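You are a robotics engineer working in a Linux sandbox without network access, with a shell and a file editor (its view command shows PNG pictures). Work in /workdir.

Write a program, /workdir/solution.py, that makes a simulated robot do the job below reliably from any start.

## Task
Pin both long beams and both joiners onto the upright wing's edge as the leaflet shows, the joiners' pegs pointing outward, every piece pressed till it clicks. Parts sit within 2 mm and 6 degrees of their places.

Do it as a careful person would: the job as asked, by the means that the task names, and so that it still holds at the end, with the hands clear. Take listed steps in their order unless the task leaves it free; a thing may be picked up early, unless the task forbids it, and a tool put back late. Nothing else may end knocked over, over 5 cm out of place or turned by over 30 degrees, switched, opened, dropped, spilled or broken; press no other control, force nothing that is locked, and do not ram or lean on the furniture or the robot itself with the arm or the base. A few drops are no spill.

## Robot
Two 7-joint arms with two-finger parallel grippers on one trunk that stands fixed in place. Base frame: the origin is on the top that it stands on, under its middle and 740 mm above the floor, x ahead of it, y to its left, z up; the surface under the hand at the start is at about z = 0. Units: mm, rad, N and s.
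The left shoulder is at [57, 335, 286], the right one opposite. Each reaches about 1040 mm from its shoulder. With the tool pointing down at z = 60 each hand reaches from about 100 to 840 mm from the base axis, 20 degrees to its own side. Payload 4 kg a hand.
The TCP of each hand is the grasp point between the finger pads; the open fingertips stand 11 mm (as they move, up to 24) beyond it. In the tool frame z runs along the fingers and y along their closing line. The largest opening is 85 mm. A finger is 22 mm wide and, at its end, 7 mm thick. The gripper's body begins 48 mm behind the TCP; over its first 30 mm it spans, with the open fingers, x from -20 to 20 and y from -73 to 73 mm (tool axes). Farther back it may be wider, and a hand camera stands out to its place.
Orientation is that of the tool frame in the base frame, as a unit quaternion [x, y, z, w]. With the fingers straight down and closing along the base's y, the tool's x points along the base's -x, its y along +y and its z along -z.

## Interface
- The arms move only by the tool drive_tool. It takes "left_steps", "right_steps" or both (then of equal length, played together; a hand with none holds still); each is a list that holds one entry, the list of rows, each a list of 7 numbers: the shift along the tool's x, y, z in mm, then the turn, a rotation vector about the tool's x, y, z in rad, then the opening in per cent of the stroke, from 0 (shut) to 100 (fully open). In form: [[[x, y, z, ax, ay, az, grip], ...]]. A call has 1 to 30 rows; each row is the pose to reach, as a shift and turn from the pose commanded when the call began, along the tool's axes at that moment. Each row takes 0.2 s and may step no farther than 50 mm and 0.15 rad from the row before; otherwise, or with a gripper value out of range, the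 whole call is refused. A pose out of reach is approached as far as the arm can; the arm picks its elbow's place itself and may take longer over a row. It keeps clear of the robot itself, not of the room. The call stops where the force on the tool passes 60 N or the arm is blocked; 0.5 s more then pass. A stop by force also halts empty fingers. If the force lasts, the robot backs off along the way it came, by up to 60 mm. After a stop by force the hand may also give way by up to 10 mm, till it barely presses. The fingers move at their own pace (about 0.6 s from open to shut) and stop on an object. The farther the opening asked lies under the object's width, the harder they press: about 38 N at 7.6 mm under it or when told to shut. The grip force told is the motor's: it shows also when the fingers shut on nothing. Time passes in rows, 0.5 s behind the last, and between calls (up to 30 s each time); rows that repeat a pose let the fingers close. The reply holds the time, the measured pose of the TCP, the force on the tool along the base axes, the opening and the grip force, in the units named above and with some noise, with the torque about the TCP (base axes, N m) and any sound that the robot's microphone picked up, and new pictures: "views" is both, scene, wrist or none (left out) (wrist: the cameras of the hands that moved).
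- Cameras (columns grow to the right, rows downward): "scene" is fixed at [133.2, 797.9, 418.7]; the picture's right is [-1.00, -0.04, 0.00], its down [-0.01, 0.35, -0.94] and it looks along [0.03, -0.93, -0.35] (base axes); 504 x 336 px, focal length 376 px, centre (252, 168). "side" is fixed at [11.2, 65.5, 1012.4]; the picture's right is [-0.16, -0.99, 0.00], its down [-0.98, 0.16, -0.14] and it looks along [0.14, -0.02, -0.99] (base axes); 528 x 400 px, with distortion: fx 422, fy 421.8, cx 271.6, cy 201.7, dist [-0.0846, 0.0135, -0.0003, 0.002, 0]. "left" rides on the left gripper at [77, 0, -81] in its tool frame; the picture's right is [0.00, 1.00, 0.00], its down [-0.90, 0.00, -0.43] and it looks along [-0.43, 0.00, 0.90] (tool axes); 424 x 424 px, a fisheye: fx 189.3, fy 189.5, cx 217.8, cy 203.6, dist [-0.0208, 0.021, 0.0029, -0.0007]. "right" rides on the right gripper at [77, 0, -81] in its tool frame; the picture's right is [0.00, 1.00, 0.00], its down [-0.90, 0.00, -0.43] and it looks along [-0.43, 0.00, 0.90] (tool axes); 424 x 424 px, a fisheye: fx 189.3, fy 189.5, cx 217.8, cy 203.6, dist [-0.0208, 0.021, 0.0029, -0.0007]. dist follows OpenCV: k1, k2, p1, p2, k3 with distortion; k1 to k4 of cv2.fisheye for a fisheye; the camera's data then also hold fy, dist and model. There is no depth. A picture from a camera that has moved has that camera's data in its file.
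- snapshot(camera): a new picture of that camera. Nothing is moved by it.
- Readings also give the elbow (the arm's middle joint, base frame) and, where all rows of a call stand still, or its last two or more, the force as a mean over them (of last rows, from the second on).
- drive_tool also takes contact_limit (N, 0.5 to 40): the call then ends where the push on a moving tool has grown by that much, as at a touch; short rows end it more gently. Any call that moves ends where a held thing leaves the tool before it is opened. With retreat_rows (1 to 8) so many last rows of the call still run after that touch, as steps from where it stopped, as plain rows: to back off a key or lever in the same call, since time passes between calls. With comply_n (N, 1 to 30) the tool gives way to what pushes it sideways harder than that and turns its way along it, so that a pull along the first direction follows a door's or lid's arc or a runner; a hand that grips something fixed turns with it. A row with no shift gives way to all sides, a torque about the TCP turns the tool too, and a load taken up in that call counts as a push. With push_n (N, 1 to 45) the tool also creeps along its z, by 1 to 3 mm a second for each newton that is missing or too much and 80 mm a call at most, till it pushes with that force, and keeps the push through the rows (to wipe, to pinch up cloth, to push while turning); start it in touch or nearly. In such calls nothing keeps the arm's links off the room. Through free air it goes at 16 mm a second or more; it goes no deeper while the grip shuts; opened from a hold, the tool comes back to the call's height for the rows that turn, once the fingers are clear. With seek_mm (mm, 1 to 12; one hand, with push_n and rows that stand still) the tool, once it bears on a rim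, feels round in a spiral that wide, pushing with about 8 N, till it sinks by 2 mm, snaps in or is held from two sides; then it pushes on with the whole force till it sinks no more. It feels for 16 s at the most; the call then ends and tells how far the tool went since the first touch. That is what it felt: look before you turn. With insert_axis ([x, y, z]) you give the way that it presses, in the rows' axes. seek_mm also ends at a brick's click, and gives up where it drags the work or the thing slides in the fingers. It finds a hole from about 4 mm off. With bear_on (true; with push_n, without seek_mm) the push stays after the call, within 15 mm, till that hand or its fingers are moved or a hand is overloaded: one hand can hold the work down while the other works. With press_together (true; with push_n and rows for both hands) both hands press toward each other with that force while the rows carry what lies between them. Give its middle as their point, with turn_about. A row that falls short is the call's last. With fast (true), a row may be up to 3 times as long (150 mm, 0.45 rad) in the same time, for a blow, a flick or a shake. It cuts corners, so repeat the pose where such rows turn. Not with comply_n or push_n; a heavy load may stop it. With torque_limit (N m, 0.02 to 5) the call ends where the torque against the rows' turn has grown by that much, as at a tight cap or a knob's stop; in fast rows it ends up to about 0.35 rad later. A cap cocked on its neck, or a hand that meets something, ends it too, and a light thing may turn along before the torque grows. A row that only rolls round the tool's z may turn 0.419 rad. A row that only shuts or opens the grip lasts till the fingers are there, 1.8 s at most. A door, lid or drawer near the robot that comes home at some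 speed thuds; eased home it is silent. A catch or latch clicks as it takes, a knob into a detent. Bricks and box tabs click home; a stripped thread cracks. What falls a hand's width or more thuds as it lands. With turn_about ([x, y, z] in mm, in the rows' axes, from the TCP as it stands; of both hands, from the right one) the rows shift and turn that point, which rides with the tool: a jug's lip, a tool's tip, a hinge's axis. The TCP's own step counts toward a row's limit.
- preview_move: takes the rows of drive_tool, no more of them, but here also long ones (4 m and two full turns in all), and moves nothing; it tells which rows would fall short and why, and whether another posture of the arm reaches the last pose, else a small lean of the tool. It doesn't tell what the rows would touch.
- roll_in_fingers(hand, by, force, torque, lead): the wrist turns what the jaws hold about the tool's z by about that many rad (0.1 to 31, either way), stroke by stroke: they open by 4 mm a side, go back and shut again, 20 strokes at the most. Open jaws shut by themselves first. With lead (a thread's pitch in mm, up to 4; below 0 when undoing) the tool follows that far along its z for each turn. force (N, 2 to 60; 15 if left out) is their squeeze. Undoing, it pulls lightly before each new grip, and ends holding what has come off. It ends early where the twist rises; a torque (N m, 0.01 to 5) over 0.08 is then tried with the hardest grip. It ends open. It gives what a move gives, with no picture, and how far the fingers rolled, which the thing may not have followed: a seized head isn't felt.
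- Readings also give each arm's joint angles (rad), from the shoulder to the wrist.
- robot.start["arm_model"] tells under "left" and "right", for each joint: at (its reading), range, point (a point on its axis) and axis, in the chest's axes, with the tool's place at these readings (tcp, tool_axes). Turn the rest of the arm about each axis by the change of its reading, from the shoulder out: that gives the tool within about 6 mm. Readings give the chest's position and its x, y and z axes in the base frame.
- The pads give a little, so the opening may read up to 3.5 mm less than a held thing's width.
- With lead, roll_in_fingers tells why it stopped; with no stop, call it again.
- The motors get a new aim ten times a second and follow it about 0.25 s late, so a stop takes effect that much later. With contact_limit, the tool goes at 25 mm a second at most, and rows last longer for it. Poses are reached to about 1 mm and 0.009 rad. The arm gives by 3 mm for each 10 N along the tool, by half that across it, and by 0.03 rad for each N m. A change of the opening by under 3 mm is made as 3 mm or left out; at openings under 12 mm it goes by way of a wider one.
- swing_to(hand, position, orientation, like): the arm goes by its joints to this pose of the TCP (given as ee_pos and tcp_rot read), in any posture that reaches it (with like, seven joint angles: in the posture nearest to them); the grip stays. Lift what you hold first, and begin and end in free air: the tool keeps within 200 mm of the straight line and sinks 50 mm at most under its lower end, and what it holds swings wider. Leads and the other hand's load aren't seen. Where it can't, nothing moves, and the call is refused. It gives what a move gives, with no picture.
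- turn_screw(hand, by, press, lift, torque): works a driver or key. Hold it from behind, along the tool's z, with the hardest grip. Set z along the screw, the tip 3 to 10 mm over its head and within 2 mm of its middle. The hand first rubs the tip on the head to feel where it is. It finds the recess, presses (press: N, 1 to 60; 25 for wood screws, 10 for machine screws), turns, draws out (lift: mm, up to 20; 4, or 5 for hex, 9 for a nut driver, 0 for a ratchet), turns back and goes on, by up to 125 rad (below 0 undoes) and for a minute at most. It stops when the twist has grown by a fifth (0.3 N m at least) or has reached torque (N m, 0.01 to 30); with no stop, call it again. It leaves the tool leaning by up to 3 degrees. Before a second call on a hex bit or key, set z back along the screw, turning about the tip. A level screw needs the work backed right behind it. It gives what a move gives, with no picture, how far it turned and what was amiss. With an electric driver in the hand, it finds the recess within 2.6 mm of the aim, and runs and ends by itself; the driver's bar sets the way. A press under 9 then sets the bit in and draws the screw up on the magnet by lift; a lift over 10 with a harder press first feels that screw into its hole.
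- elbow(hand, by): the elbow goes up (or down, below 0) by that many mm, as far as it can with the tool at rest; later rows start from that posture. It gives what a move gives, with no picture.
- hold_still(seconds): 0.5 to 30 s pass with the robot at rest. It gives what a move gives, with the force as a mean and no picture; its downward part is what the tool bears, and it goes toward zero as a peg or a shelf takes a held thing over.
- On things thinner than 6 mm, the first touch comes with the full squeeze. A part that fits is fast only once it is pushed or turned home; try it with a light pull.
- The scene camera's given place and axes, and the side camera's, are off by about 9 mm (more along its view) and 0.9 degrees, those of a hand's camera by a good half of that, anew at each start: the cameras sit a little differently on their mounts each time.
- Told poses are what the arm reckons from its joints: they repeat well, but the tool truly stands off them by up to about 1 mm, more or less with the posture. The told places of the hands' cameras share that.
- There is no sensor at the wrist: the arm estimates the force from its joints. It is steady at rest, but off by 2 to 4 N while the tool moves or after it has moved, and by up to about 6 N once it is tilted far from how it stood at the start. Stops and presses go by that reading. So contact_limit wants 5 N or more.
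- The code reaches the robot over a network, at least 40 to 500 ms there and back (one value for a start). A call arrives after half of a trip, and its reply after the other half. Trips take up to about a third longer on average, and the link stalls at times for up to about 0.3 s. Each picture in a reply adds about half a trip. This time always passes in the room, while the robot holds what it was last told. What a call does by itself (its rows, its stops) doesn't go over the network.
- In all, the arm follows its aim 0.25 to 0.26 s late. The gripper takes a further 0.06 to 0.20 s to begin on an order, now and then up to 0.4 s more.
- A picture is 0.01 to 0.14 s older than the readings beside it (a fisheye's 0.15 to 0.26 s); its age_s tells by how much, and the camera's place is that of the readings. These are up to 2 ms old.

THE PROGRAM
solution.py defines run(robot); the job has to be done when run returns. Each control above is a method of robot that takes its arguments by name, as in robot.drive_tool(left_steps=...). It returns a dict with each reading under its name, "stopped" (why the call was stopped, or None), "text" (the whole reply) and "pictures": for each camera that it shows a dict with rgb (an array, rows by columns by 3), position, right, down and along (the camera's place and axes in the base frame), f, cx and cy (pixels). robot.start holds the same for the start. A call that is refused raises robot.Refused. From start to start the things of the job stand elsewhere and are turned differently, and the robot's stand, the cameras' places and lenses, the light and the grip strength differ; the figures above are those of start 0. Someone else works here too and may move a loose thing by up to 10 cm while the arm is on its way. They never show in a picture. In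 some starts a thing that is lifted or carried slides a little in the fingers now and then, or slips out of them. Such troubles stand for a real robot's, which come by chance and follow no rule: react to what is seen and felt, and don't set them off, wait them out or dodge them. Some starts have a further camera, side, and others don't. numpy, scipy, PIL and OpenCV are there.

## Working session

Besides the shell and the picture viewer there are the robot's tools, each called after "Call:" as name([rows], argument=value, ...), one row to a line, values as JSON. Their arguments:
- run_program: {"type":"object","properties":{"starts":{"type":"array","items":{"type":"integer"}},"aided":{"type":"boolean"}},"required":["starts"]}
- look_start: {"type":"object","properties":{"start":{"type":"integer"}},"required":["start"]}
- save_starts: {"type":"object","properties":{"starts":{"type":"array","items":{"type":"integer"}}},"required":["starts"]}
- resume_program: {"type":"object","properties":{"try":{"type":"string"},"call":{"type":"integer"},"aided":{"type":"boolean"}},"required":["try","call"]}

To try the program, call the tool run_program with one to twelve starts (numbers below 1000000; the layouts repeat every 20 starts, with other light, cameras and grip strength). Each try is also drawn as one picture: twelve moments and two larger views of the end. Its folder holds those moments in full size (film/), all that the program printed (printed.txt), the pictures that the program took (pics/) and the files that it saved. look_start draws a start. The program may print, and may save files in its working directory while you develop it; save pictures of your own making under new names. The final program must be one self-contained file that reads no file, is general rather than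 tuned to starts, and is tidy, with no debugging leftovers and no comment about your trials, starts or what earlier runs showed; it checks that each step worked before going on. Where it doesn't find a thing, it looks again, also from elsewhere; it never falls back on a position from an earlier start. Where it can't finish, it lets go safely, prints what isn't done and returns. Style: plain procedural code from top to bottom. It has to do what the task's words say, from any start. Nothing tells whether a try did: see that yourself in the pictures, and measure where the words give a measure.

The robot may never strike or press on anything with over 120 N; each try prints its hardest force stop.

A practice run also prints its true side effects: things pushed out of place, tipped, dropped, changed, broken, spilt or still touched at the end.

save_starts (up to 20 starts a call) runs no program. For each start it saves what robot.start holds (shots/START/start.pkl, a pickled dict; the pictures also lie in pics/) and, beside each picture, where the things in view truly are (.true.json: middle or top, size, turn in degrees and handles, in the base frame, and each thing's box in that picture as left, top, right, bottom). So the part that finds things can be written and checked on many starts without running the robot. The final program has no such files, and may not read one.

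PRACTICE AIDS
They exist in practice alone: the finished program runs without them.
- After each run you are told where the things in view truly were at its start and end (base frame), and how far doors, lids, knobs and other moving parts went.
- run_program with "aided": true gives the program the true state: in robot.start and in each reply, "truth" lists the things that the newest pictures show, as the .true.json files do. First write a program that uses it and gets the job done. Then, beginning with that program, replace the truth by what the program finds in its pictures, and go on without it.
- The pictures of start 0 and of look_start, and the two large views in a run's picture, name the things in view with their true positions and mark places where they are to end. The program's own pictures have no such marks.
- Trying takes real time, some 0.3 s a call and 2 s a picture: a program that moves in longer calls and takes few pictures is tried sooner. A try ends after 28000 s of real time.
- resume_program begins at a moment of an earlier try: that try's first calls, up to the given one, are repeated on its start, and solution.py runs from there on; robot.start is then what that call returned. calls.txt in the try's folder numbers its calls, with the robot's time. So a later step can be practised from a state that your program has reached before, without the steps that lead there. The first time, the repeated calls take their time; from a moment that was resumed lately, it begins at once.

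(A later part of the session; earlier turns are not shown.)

```bash
cd /workdir && ls && wc -l src/*.py && cat mk.sh && cat src/p0.py src/p1.py
```

```text
__pycache__
dv.py
ex1.py
ex10.py
ex11.py
ex12.py
ex13.py
ex14.py
ex15.py
ex16.py
ex17.py
ex18.py
ex2.py
ex3.py
ex4.py
ex5.py
ex6.py
ex7.py
ex8.py
ex9.py
exl.py
kin.py
lg.sh
lib0.py
lib1.py
mk.sh
mkck.py
pics
runs
shots
solution.py
src
src_032
start0
t1.py
t2.py
t3.py
t4.py
t5.py
t6.py
tmp
vis.py
   50 src/dev.py
   27 src/p0.py
  243 src/p1.py
  133 src/p2.py
  258 src/p3.py
  109 src/p4.py
  301 src/p5.py
   61 src/p6.py
  189 src/p7.py
   72 src/p8.py
 1443 total
#!/bin/bash
# dev build: sources, an optional experiment, and the logging wrapper
cat src/p[0-8].py $1 src/dev.py > solution.py && python -m py_compile solution.py && python -m pyflakes solution.py 2>/dev/null | grep -v redefinition
"""Pins two beams and two joiners onto the upright wing's edge.

The right hand gathers the pins and passes each to the left hand, which holds it along its fingers.
The left hand sets all the parts. Everything is measured with the two hand cameras.
"""
from itertools import islice

import cv2
import numpy as np
from scipy.optimize import least_squares
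from scipy.spatial.transform import Rotation
from scipy.special import expit

UP = np.array([0., 0., 1.])
TIP = 24.3                  # the nearly shut fingertips stand this far beyond the TCP
HANDS = ('left', 'right')
PARK = np.array([-0.8, 0.1, 0., 1.6, 0., 1.44, 0.])     # joint angles of an arm that waits
READY = np.array([0.7, 0.2, 0., 1.6, 0., 1.34, 0.])     # and of one that is about to work
NO_LOAD = np.zeros((0, 3))

S = {}                      # the robot, its last reply, and what has been measured so far


class Trouble(Exception):
    """A step cannot be done."""


# ---------------------------------------------------------------- geometry and arm model

def unit(v):
    v = np.asarray(v, float)
    return v / np.linalg.norm(v)


def heading(degrees):
    return np.array([np.cos(np.radians(degrees)), np.sin(np.radians(degrees)), 0.])


def azimuth(v):
    return np.degrees(np.arctan2(v[1], v[0]))


def turn(w):
    return cv2.Rodrigues(np.asarray(w, float))[0]


def rotvec(R):
    return Rotation.from_matrix(R).as_rotvec()


def frame(z, x):
    z = unit(z)
    x = unit(x - z * (np.asarray(x) @ z))
    return np.column_stack([x, np.cross(z, x), z])


def facing(side, pitch=0., roll=0.):
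    """The tool pointing down, its camera toward the azimuth `side`. A positive pitch raises the camera."""
    return frame(-UP, heading(side)) @ turn([0, np.radians(pitch), 0]) @ turn([np.radians(roll), 0, 0])


def arm_model(start, hand):
    m = start['arm_model'][hand]
    C, c = np.array(start['chest axes']).T, np.array(start['chest position'])
    return dict(at=np.array(m['at']), limit=np.array(m['range']), point=np.array(m['point']) @ C.T + c,
                axis=np.array([unit(C @ a) for a in m['axis']]), tcp=C @ m['tcp'] + c,
                R=Rotation.from_matrix(C @ np.array(m['tool_axes']).T).as_matrix())


def forward(hand, q):
    """The tool's pose at these joint angles, and each joint's point and axis."""
    arm = S['arm'][hand]
    R, t, points, axes = np.eye(3), np.zeros(3), [], []
    for point, axis, angle in zip(arm['point'], arm['axis'], q - arm['at']):
        points.append(R @ point + t)
        axes.append(R @ axis)
        R = R @ turn(axis * angle)
        t = points[-1] - R @ point
    return R @ arm['tcp'] + t, R @ arm['R'], np.array(points), np.array(axes)


def inverse(hand, p, R, q, free=(0, 1, 2, 3, 4, 5, 6), rounds=15):
    """The joint angles nearest to q that reach the pose, or None."""
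    q, free = np.array(q, float), list(free)
    for _ in range(rounds):
        P, Q, points, axes = forward(hand, q)
        e = np.r_[(p - P) / 300, cv2.Rodrigues(R @ Q.T)[0].ravel()]
        if e @ e < 1e-6:
            return q
        J = np.vstack([np.cross(axes, P - points).T / 300, axes.T])[:, free]
        step = J.T @ np.linalg.solve(J @ J.T + (1e-4 + 0.02 * e @ e) * np.eye(6), e)
        q[free] += step * min(1, 0.6 / np.abs(step).max())
    return None


def room(hand, q):
    """How far the joints are from their stops, and the wrist from lying straight."""
    limit = S['arm'][hand]['limit']
    return min((q - limit[:, 0]).min(), (limit[:, 1] - q).min(), abs(q[5]) - 0.3)


def posture(hand, p, R):
    """The joint angles that reach the pose with the elbow on top, or None."""
    shoulder = S['arm'][hand]['point'][1]
    wrist = p - 309 * R[:, 2] - shoulder
    if not 250 < np.linalg.norm(wrist) < 722:
        return None
    side = np.sign(shoulder[1])
    q = np.array([side * -np.arctan2(wrist[1], wrist[0]), 0.5, 0, 1.5, 0, 1.1, 0])
    T = forward(hand, q)[1].T @ R
    q[6] = np.arctan2(T[1, 0], T[0, 0]) * np.sign(S['arm'][hand]['axis'][6] @ S['arm'][hand]['R'][:, 2])
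    q = inverse(hand, p, R, q, free=(0, 1, 3, 4, 5, 6), rounds=30)
    if q is None:
        return None
    q = (q + np.pi) % (2 * np.pi) - np.pi
    return q if room(hand, q) > 0.04 and q[5] > 0 else None


# ---------------------------------------------------------------- moving

def pose(hand):
    reply = S['reply']
    return np.array(reply[hand + '_ee_pos'], float), Rotation.from_quat(reply[hand + '_tcp_rot']).as_matrix()


def joints(hand):
    return np.array(S['reply'][hand + '_joint angles'], float)


def width(hand):
    return S['reply'][hand + '_gripper_width']


def holds(hand):
    return S['grip'][hand] == 0 and width(hand) > 1.2


def force(hand):
    return np.array(S['reply'][hand + '_wrist_force'], float)


def note(reply):
    """Keeps the robot's newest reply, and counts the clicks that it heard."""
    S['reply'] = reply
    S['clicks'] += sum(line.count('snap') for line in reply['text'].split('\n') if line.startswith('heard'))
    if 'left the tool' in (reply['stopped'] or ''):
        S['aim'] = {hand: pose(hand) for hand in HANDS}
        raise Trouble('a part has slipped from the fingers')


def begin(robot):
    S.clear()
    S.update(robot=robot, reply=robot.start, arm={h: arm_model(robot.start, h) for h in HANDS})
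    S['aim'] = {h: pose(h) for h in HANDS}
    S['grip'] = {h: min(100., width(h) / 0.85) for h in HANDS}
    S['mount'] = {h: np.zeros(6) for h in HANDS}
    S['load'] = {h: NO_LOAD for h in HANDS}
    S.update(eye={}, place={}, loose=[], seen=[], clicks=0, bumps=0, attempt=0, done=[])


def path(p0, R0, p1, R1, step=45., laps=0):
    """Poses on the straight way between two poses; laps are whole extra turns about the tool's z."""
    lean = np.cross(R0[:, 2], R1[:, 2])
    lean *= np.arctan2(np.linalg.norm(lean), R0[:, 2] @ R1[:, 2]) / (np.linalg.norm(lean) + 1e-12)
    T = (turn(lean) @ R0).T @ R1
    twist = np.arctan2(T[1, 0], T[0, 0]) + 2 * np.pi * laps
    n = int(np.ceil(max(1, np.linalg.norm(p1 - p0) / step, np.hypot(np.linalg.norm(lean), twist) / 0.135)))
    return [(p0 + (p1 - p0) * t, turn(lean * t) @ R0 @ turn(UP * twist * t)) for t in np.arange(1, n + 1) / n]


def drive(hand, poses, opening=None, rest=1, **options):
    """Plays these poses with the fingers set to `opening` mm. Tells whether nothing stopped the hand."""
    if opening is not None:
        S['grip'][hand] = min(100., opening / 0.85)
    poses = poses + poses[-1:] * rest
    while poses:
        count = len(poses) if len(poses) <= 22 else 18
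        part, poses = poses[:count], poses[count:]
        p0, R0 = S['aim'][hand]
        rows = [np.r_[R0.T @ (p - p0), rotvec(R0.T @ R), S['grip'][hand]].tolist() for p, R in part]
        note(S['robot'].drive_tool(**{hand + '_steps': [rows]}, **options))
        S['aim'][hand] = part[-1]
        S['bumps'] += any(word in (S['reply']['stopped'] or '') for word in ('passed its limit', 'blocked'))
        if S['bumps'] > 2:
            S['aim'][hand], S['bumps'] = pose(hand), 0
            raise Trouble('the %s arm keeps meeting something' % hand)
        if S['reply']['stopped'] or 'short' in S['reply']['text']:
            S['aim'][hand] = pose(hand)
            return False
    return True


def retake_aim(hand):
    """In free air the tool stands where it was sent: corrects the reckoning of the commanded pose."""
    (p0, R0), (p, R) = S['aim'][hand], pose(hand)
    share = 1. if np.linalg.norm(p - p0) > 1.5 else 0.25
    S['aim'][hand] = p0 + share * (p - p0), turn(share * rotvec(R @ R0.T)) @ R0


def move(hand, p=None, R=None, opening=None, step=45., rest=1, **options):
    """A straight move."""
    p0, R0 = S['aim'][hand]
    p, R = p0 if p is None else np.asarray(p, float), R0 if R is None else R
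    return drive(hand, path(p0, R0, p, R, step), opening, rest, **options)


def shift(hand, by, **options):
    return move(hand, S['aim'][hand][0] + by, **options)


def set_fingers(hand, opening):
    return move(hand, opening=opening, rest=3)


def swing(hand, q, splits=2):
    """Goes to these joint angles, in parts if the robot finds no way at once."""
    p, R = forward(hand, q)[:2]
    try:
        note(S['robot'].swing_to(hand=hand, position=p.tolist(), like=q.tolist(),
                                 orientation=Rotation.from_matrix(R).as_quat().tolist()))
    except S['robot'].Refused:
        return splits > 0 and swing(hand, (joints(hand) + q) / 2, splits - 1) and swing(hand, q, splits - 1)
    S['aim'][hand] = pose(hand)
    return not S['reply']['stopped']


def least_room(hand, poses):
    """The least room that the joints, and the elbow over the table, keep while the tool follows these poses."""
    q, least = joints(hand), np.inf
    for p, R in poses:
        q = inverse(hand, p, R, q)
        if q is None:
            return -9.
        least = min(least, room(hand, q), (forward(hand, q)[2][3, 2] - 300) / 500)
    return least


def way(hand, p0, R0, p, R, then=()):
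    """A straight move with the wrist turning the way that its joint allows: the room that it leaves, and its poses."""
    ways = []
    for laps in (0, 1, -1):
        poses = path(p0, R0, p, R, 35., laps)
        ways.append((least_room(hand, [*poses, *then]) - 0.001 * abs(laps), poses))
        if ways[-1][0] > 0.08:
            break
    return max(ways, key=lambda way: way[0])


def travel(hand, p, R, opening=None, poses=None):
    """Goes straight through free air. Tells whether it arrived."""
    for attempt in range(3):
        arrived = drive(hand, poses if poses and not attempt else way(hand, *S['aim'][hand], p, R)[1], opening)
        retake_aim(hand)
        here, there = pose(hand)
        if np.linalg.norm(here - p) < 1.5 and np.linalg.norm(rotvec(there @ R.T)) < 0.02:
            return True
        if S['reply']['stopped']:
            break
        if not arrived and here[2] > 150:
            level_elbow(hand)
    return False


def level_elbow(hand):
    """Brings an elbow that has drifted aside back on top. Only for a hand well up in free air."""
    q = posture(hand, *S['aim'][hand])
    if q is not None:
        swing(hand, q, 0)
```

```bash
cd /workdir && cat src/p2.py src/p3.py
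```

```text
# ---------------------------------------------------------------- cameras

CAMERA = np.array([77., 0., -81.5])     # a hand's camera in its tool frame
PIXELS = np.dstack(np.meshgrid(np.arange(424), np.arange(424)))


def view_of(picture, mount):
    """A picture with its camera's place and axes, corrected by the mount's measured error."""
    R = np.column_stack([picture['right'], picture['down'], picture['along']])
    return dict(picture, R=R @ turn(mount[3:]), p=picture['position'] + R @ mount[:3])


def wait(seconds):
    note(S['robot'].hold_still(seconds=seconds))


def look(hand):
    """A picture from the hand's camera once the arm has settled, placed by the tool's own reading."""
    wait(1.)
    p, R = pose(hand)
    reply = S['robot'].snapshot(camera=hand)
    dbg_truth(reply)
    picture = dict(reply['pictures'][hand], position=p + R @ CAMERA, clear=clear_part(width(hand)), tool=(p, R))
    return view_of(picture, S['mount'][hand])


def seen_from(view, origin, axes):
    """The view in other axes."""
    return dict(view, p=axes.T @ (view['p'] - origin), R=axes.T @ view['R'])


def project(view, P):
    d = (P - view['p']) @ view['R']
    r = np.hypot(d[..., 0], d[..., 1]) + 1e-9
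    t = np.arctan2(r, d[..., 2])
    scale = t * np.polyval([*view['dist'][::-1], 1], t * t) / r
    return d[..., :2] * scale[..., None] * [view['f'], view['fy']] + [view['cx'], view['cy']]


def rays(view, pixels):
    u = (np.asarray(pixels, float) - [view['cx'], view['cy']]) / [view['f'], view['fy']]
    r = np.linalg.norm(u, axis=-1, keepdims=True) + 1e-9
    table = np.linspace(0, 1.5, 600)
    t = np.interp(r, table * np.polyval([*view['dist'][::-1], 1], table * table), table)
    return np.concatenate([u / r * np.sin(t), np.cos(t)], -1) @ view['R'].T


def on_level(view, pixels, z):
    d = rays(view, pixels)
    return view['p'] + d * (z - view['p'][2]) / np.minimum(d[..., 2:], -1e-3)


def clear_part(opening):
    """The pixels of a hand camera that show neither the lens's rim nor the own fingers."""
    col, row = PIXELS[..., 0], PIXELS[..., 1]
    return (np.hypot(col - 212, row - 212) < 198) & (row < 222 + np.maximum(0, np.abs(col - 214) - 60 - opening) * 0.5)


def resample(view, P, image=None):
    q = project(view, P).astype(np.float32)
    return cv2.remap(view['rgb'] if image is None else image, q[..., 0], q[..., 1], cv2.INTER_CUBIC if image is None else cv2.INTER_LINEAR)


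def track(first, other, corners):
    """Where the corners of the first view lie in the other one; NaN where they are lost."""
    rough = lambda pixels: first['p'] + 300 * rays(first, pixels)
    grey = lambda rgb: cv2.cvtColor(rgb, cv2.COLOR_RGB2GRAY).astype(np.float32)
    flat = lambda g: np.clip(128 + 150 * (g - cv2.GaussianBlur(g, (0, 0), 6)) / (cv2.GaussianBlur(g, (0, 0), 6) + 30), 0, 255).astype(np.uint8)
    a, b = flat(grey(first['rgb'])), flat(grey(resample(other, rough(PIXELS))))
    options = dict(winSize=(11, 11), maxLevel=2, criteria=(3, 40, 0.005))
    there, found, _ = cv2.calcOpticalFlowPyrLK(a, b, corners, None, **options)
    back, refound, _ = cv2.calcOpticalFlowPyrLK(b, a, there, None, **options)
    pixels = project(other, rough(there))
    col, row = np.clip(np.round(pixels), 0, 423).astype(int).T
    good = (found & refound).ravel().astype(bool) & (np.linalg.norm(back - corners, axis=1) < 0.2) & clear_part(85)[row, col]
    for i in np.flatnonzero(good):
        patches = [cv2.getRectSubPix(image, (11, 11), tuple(map(float, at[i]))) for image, at in ((a, corners), (b, there))]
        good[i] = cv2.matchTemplate(*patches, cv2.TM_CCOEFF_NORMED)[0, 0] > 0.9
    pixels[~good] = np.nan
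    return pixels


def fit_mount(pictures):
    """Bundle adjustment: the shift and turn of the camera on its mount that make these pictures agree."""
    views = [view_of(picture, np.zeros(6)) for picture in pictures]
    pixels, owner = [], []
    for i, first in enumerate(views):
        grey = cv2.cvtColor(first['rgb'], cv2.COLOR_RGB2GRAY)
        corners = cv2.goodFeaturesToTrack(grey, 200, 0.005, 6, mask=clear_part(85).astype(np.uint8), blockSize=5)[:, 0]
        pixels.append([np.nan * corners if other is first else track(first, other, corners) for other in views])
        owner.append(np.c_[np.full(len(corners), i), rays(first, corners) @ first['R']])
    pixels, owner = np.concatenate(pixels, 1), np.concatenate(owner)
    seen, anchor, ray = ~np.isnan(pixels[..., 0]), owner[:, 0].astype(int), owner[:, 1:]
    pixels = np.nan_to_num(pixels)

    def misses(mount, nearness):
        fitted = [view_of(picture, mount) for picture in pictures]
        p, R = (np.array([view[key] for view in fitted])[anchor] for key in 'pR')
        points = p + np.einsum('nij,nj->ni', R, ray) * 300 / nearness[:, None]
        return np.array([project(view, points) for view in fitted]) - pixels

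    mount, nearness = np.zeros(6), np.ones(len(ray))
    size = np.array([5, 5, 5, .008, .008, .008])
    for scale in np.geomspace(10, 0.3, 25):
        miss = misses(mount, nearness)
        w = seen / (1 + (miss ** 2).sum(2) / scale ** 2) ** 2
        J = np.stack([(misses(mount + d, nearness) - miss) * 1e3 for d in np.diag(size * 1e-3)], -1)
        K = (misses(mount, nearness + 1e-4) - miss) * 1e4
        KK = np.einsum('vn,vnk,vnk->n', w, K, K) + 0.1
        KJ, Km = np.einsum('vn,vnk,vnki->ni', w, K, J), np.einsum('vn,vnk,vnk->n', w, K, miss)
        A = np.einsum('vn,vnki,vnkj->ij', w, J, J) - (KJ / KK[:, None]).T @ KJ + np.eye(6)
        b = np.einsum('vn,vnki,vnk->i', w, J, miss) - KJ.T @ (Km / KK) + mount / size
        step = -np.linalg.solve(A, b)
        mount, nearness = mount + step * size, np.clip(nearness - (Km + KJ @ step) / KK, 0.03, 6)
    return mount


def calibrate(hand):
    """Measures how the hand's camera sits on its mount. Gives the views taken on the way."""
    sign = 1 if hand == 'left' else -1
    pictures = []
    for side, pitch, roll, offset in ((-90, 0, 0, (20, -25, 0)), (-90, 20, 15, (-15, 10, 15)), (-40, 25, -15, (25, 20, 10)),
                                      (0, 0, 0, (0, 0, -10)), (0, -15, 20, (-25, -30, 0)), (40, 25, 10, (20, 35, 15)),
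                                      (90, 20, -15, (-20, 15, 10)), (90, 0, 0, (25, -20, 0))):
        R = facing(sign * (side - 60), pitch, sign * roll)
        travel(hand, (np.array([245., -50, 260]) + offset) * [1, sign, 1] - R @ CAMERA, R, 85)
        pictures.append(look(hand))
    S['mount'][hand] = fit_mount(pictures)
    views = [view_of(picture, S['mount'][hand]) for picture in pictures]
    S['eye'][hand] = seen_from(views[-1], *views[-1]['tool'])['p']
    return views


# ---------------------------------------------------------------- finding things of known shape

WING_TOP = 102.
PITCH = 8.                  # from hole to hole, and the height of a beam or joiner
WING_HOLES = [*range(0, 7), *range(11, 18)]


def darkness(rgb):
    return -np.log(rgb.mean(-1) + 25)


def blueness(rgb):
    return np.log((rgb[..., 2] + 20) / (rgb[..., 0] + 20))


def coolness(rgb):
    return -np.log(rgb[..., 0] + 25)


def paleness(rgb):
    return 0.4 * np.log(rgb.min(-1) + 25)


def redness(rgb):
    return (rgb[..., 0] - rgb[..., 1]) / (rgb[..., 1].mean() + 30)


def level_picture(views, centre, half, res):
    """The mean of the views as seen from above on the level of `centre`, the points shown, and which are seen."""
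    x, y = (np.arange(-round(h / res), round(h / res) + 1) * res for h in half)
    P = centre + np.stack(np.broadcast_arrays(x[:, None], y[None], 0.), -1)
    seen = np.array([resample(view, P, view['clear'].astype(np.float32)) > 0.99 for view in views])
    total = sum(resample(view, P) * s[..., None].astype(np.float32) for view, s in zip(views, seen))
    return (total / np.maximum(seen.sum(0), 1)[..., None]).astype(np.float32), P, seen.any(0)


def match(views, shade, pattern, size, centre, reach, yaws, res):
    """Where, within `reach` of `centre` and on its level, the pattern fits best: its origin, its yaw and the correlation.

    pattern(a, b) gives the expected shade and its weight at a mm along and b mm across; `size` bounds a and b."""
    half = np.max([np.abs([heading(yaw)[:2], heading(yaw + 90)[:2]]).T @ size for yaw in yaws], 0)
    half, reach = np.ceil(half / res) * res, np.ceil(np.ones(2) * reach / res) * res
    rgb, P, seen = level_picture(views, centre, half + reach, res)
    image, seen = shade(rgb), seen.astype(np.float32)
    image = ((image - image.mean()) * seen).astype(np.float32)
    x, y = (np.arange(-round(h / res), round(h / res) + 1) * res for h in half)
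    best = centre, yaws[0], -1.
    for yaw in yaws:
        c, s = heading(yaw)[:2]
        value, weight = (np.float32(m) for m in pattern(x[:, None] * c + y * s, y * c - x[:, None] * s))
        value = cv2.GaussianBlur(value, (0, 0), max(0.7, 0.4 / res))
        value -= (value * weight).sum() / weight.sum()
        summed = lambda picture, power: cv2.matchTemplate(picture, weight * value ** power, cv2.TM_CCORR)
        count, mean = summed(seen, 0) + 1e-3, summed(image, 0)
        spread = np.maximum(summed(image ** 2, 0) - mean ** 2 / count, 0) + count * 0.03 ** 2
        score = (summed(image, 1) - mean * summed(seen, 1) / count) / np.sqrt(spread * (weight * value ** 2).sum())
        i, j = np.unravel_index(score.argmax(), score.shape)
        if score[i, j] > best[2]:
            best = centre + [i * res - reach[0], j * res - reach[1], 0], yaw, score[i, j]
    return best


def about(yaw, spread, step):
    return yaw + np.arange(-spread, spread + step / 2, step)


def hole_row(holes, middle, mirrored=()):
    """The pattern of a row of holes with small triangles between them, about hole number `middle`."""
    def pattern(a, b):
        k = a / PITCH + middle
        near, gap = np.round(k), np.floor(k)
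        r = np.hypot((k - near) * PITCH, b)
        side = np.where((gap % 2 == 0) != np.isin(gap, mirrored), b, -b)
        triangle = (side < 3.1) & (np.abs(k - gap - 0.5) * PITCH < (side - 1) * 0.65)
        triangle &= np.isin(gap, holes) & np.isin(gap + 1, holes)
        return 0.5 * (r < 2.4) + 0.25 * (r < 3.1) + triangle, np.isin(near, holes) & (np.abs(b) < 3.5)
    return pattern


def beam_top(a, b):
    beyond = np.hypot(np.maximum(np.abs(a) - 56, 0), b) > 3.7
    return np.where(beyond, 0.4, hole_row(range(15), 7)(a, b)[0]), (np.abs(a) < 72) & (np.abs(b) < 3.5)


def joiner_top(a, b):
    r = np.hypot(a, b)
    return (r > 2.3) & ((r < 3.8) | (a > 0) & (a < 12) & (np.abs(b) < 2.4)), (a > -6) & (a < 14.5) & (np.abs(b) < 6)


def joiner_side(a, b):
    return (np.abs(a) < 3.7) & (np.abs(b) < 4) | (a > 0) & (a < 12) & (np.abs(b) < 2.4), joiner_top(a, b)[1]


def bar(length, breadth, margin):
    return lambda a, b: (np.hypot(np.maximum(np.abs(a) - (length - breadth) / 2, 0), b) < breadth / 2,
                         (np.abs(a) < length / 2 + margin) & (np.abs(b) < breadth / 2 + margin))


def leaflet_foot(a, b):
    return (np.abs(a) < 210) & (b > 0), (np.abs(a) < 250) & (np.abs(b) < 20)


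def rack_holes(a, b):
    holes = [(-51, -24), (-17, -24), (17, -24), (51, -24), (-25, 24), (25, 24)]
    return np.min([np.hypot(a - x, b - y) for x, y in holes], 0) < 2.5, (np.abs(np.abs(b) - 24) < 4.5) & (np.abs(a) < 60)


# ---------------------------------------------------------------- what stands on the table

BLOCKS = {      # each block: its middle along and across the thing, half its length and breadth, its top
    'wing': [(4.5, 0, 116.5, 38.5, 14), (4.5, 0, 113, 25, 38), (4.5, 0, 92, 5, 119)],
    'pin tray': [(0, 0, 85, 60, 5), (0, 58.5, 85, 1.5, 9), (0, -58.5, 85, 1.5, 9), (83.5, 0, 1.5, 60, 9),
                 (-83.5, 0, 1.5, 60, 9), (0, 24, 62, 5, 19), (0, -24, 62, 5, 19)]}
AROUND_TRAY = [(0, 82, 130, 25, 9), (0, -82, 130, 25, 9), (107, 0, 25, 100, 9), (-107, 0, 25, 100, 9)]
COLUMNS = [(57, 335, 62), (57, -335, 62), (0, 0, 50)]       # the robot's own: x, y, radius


def local(place, P):
    """Points in the axes of a thing that stands at this place: along and across."""
    origin, yaw = place
    return (P - origin) @ heading(yaw), (P - origin) @ heading(yaw + 90)


def blocks(P, loose=True):
    """For each block of the things found so far: how far these points lie beside it, and its top."""
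    for place, parts in [(S['place'][name], BLOCKS[name]) for name in BLOCKS if name in S['place']] + S['loose'] * loose:
        a, b = local(place, P)
        for a0, b0, length, breadth, top in parts:
            yield np.maximum(np.abs(a - a0) - length, np.abs(b - b0) - breadth), top


def clearance(P, loose=True):
    """How far each point is, sideways, from the nearest thing that rises above it."""
    z = P[..., 2]
    a, b = local(S['place']['leaflet'], P)
    gap = np.where(z < 0, -99, np.where(z < 280, np.maximum(np.abs(a) - 218, 0.5 * z - 0.87 * b - 10), 999))
    for x, y, radius in COLUMNS:
        gap = np.minimum(gap, np.hypot(P[..., 0] - x, P[..., 1] - y) - radius)
    for beside, top in blocks(P, loose):
        gap = np.where(z < top, np.minimum(gap, beside), gap)
    return gap


def ground(P):
    """The height of what lies under these points."""
    return np.max([top * (beside < 0) for beside, top in blocks(P, False)], 0)


def in_sight(eye, P):
    """Whether nothing stands between the eye and each of these points."""
    return clearance(P[..., None, :] + np.geomspace(0.02, 1, 40)[:, None] * (eye - P)[..., None, :]).min(-1) > -0.5


def uncovered(view):
    """The view without the parts where the wing, the leaflet or the robot hide the table."""
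    free = in_sight(view['p'], on_level(view, PIXELS[2::4, 2::4], 40.)).astype(np.uint8)
    return dict(view, clear=view['clear'] & (cv2.resize(cv2.erode(free, None), (424, 424)) > 0))


# ---------------------------------------------------------------- moving among them

def finger_points(opening, shut):
    """Points around the ends of the fingers and the way that they sweep as they close to `shut`."""
    points = []
    for up, thickness in ((0, 7), (3.5, 9.2), (7, 11.5), (14, 12.5), (32, 13)):
        across = np.linspace(shut / 2, opening / 2 + thickness, 5)
        rim = [(x, y) for x in np.linspace(-11, 11, 9) for y in across[[0, -1]]] + [(x, y) for x in (-11, 11) for y in across[1:-1]]
        points += [(x, side * y, TIP - up) for x, y in rim for side in (1, -1)]
    return np.array(points)


def body_points(opening):
    """Points around the gripper's links, its body, the wrist and the camera."""
    points = [(x, y, z) for z, half in ((-20, 27), (-48, 42)) for x in (-20, 0, 20) for y in np.linspace(-1, 1, 9) * (half + opening / 2.7)]
    for z, radius in ((-75, 42), (-105, 45), (-140, 50), (-180, 55), (-230, 58), (-290, 58), (-340, 58)):
        points += [radius * heading(a) + UP * z for a in range(0, 360, 20)]
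    points += [CAMERA + (x, y, z) for x in (-20, 0, 20) for y in (-18, 0, 18) for z in (-25, 18)]
    return np.array(points, float)


def is_free(points, p, R, margin):
    return clearance(p + points @ R.T - UP * margin).min() > margin


def hand_points(hand, opening=None):
    """The outline of a hand with what it holds."""
    opening = max(width(hand), opening or 0)
    return np.r_[finger_points(opening, 0)[::3], body_points(opening), S['load'][hand] if holds(hand) else NO_LOAD]


def go(hand, p, R, opening=None, may_swing=True):
    """Up, across and down to a pose, as high as the things in between make it needful. Tells whether it arrived."""
    (p0, R0), points = S['aim'][hand], hand_points(hand, opening)
    for height in (0, 65, 110, 190, 260, 350):
        a, b = (np.r_[at[:2], max(at[2], height)] for at in (p0, p))
        least, poses = way(hand, a, R0, b, R, [(p, R)])
        if all(is_free(points, at, axes, 5) for at, axes in [(a, R0)] + poses):
            break
    else:
        return False
    q = posture(hand, p, R) if may_swing and least < 0.02 else None
    if q is not None:       # the straight way would end at a joint's stop or with the elbow down
        dbg('reseat', round(least, 2), joints(hand).round(1), q.round(1), holds(hand))
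        rise(hand)
        return swing(hand, np.r_[READY[:6], q[6]]) and go(hand, p, R, opening, False)
    if a[2] > p0[2] and not move(hand, a):
        return False
    return travel(hand, b, R, opening, poses) and (b[2] == p[2] or travel(hand, p, R))


def rise(hand):
    """Takes the hand upright to where it is clear of everything on the table."""
    (p, R), hub = S['aim'][hand], forward(hand, READY)[0]
    move(hand, np.r_[p[:2], max(p[2], 120)])
    for place in (p, (p + hub) / 2, hub):
        if go(hand, np.r_[place[:2], 360], facing(azimuth(R[:, 0])), may_swing=False):
            break


def look_at(hand, target, offset, pitch=0., side=None, opening=None):
    """A view of the target from `offset` (toward the camera's side, aside, up), with the hand turned as there is room."""
    side = azimuth(S['aim'][hand][1][:, 0]) if side is None else side
    points, tries = hand_points(hand, opening), 0
    for higher in (0, 30, 70):
        for turned in side + np.array(sorted(range(-165, 181, 15), key=abs)):
            R = facing(turned, pitch)
            eye = target + offset[0] * heading(turned) + offset[1] * heading(turned + 90) + (offset[2] + higher) * UP
            p = eye - R @ S['eye'][hand]
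            if tries < 4 and is_free(points, p, R, 6) and posture(hand, p, R) is not None:
                tries += 1
                if go(hand, p, R, opening):
                    return look(hand)
    return None


def overviews(hand, first, opening=None):
    """Views from above: at the places given first, then all over the table, the nearest first."""
    rest = [np.array([x, y, 0.]) for x, reach in ((150, 170), (330, 340)) for y in range(-reach, reach + 1, 170)]
    rest += [np.array([260., y, 0]) for y in (-420, 420)]
    for place in first + sorted(rest, key=lambda place: np.linalg.norm(place - first[0])):
        view = look_at(hand, place * [1, 1, 0], (0, 0, 230), side=azimuth(place - S['arm'][hand]['point'][1]), opening=opening)
        if view is not None:
            yield view


def step_aside(hand):
    """Takes the hand out of the other one's way."""
    if np.abs(joints(hand) - PARK).max() > 0.3:
        rise(hand)
        if not swing(hand, PARK):
            raise Trouble('the %s arm cannot get out of the way' % hand)


def call(hand):
    """Makes this the hand that works over the table."""
    step_aside(HANDS[hand == 'left'])
    if np.abs(joints(hand) - PARK).max() < 0.3 and not swing(hand, READY + [0, 0, 0, 0, 0, 0, 1.5 if hand == 'left' else -1.5]):
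        raise Trouble('the %s arm cannot get to the work' % hand)
```

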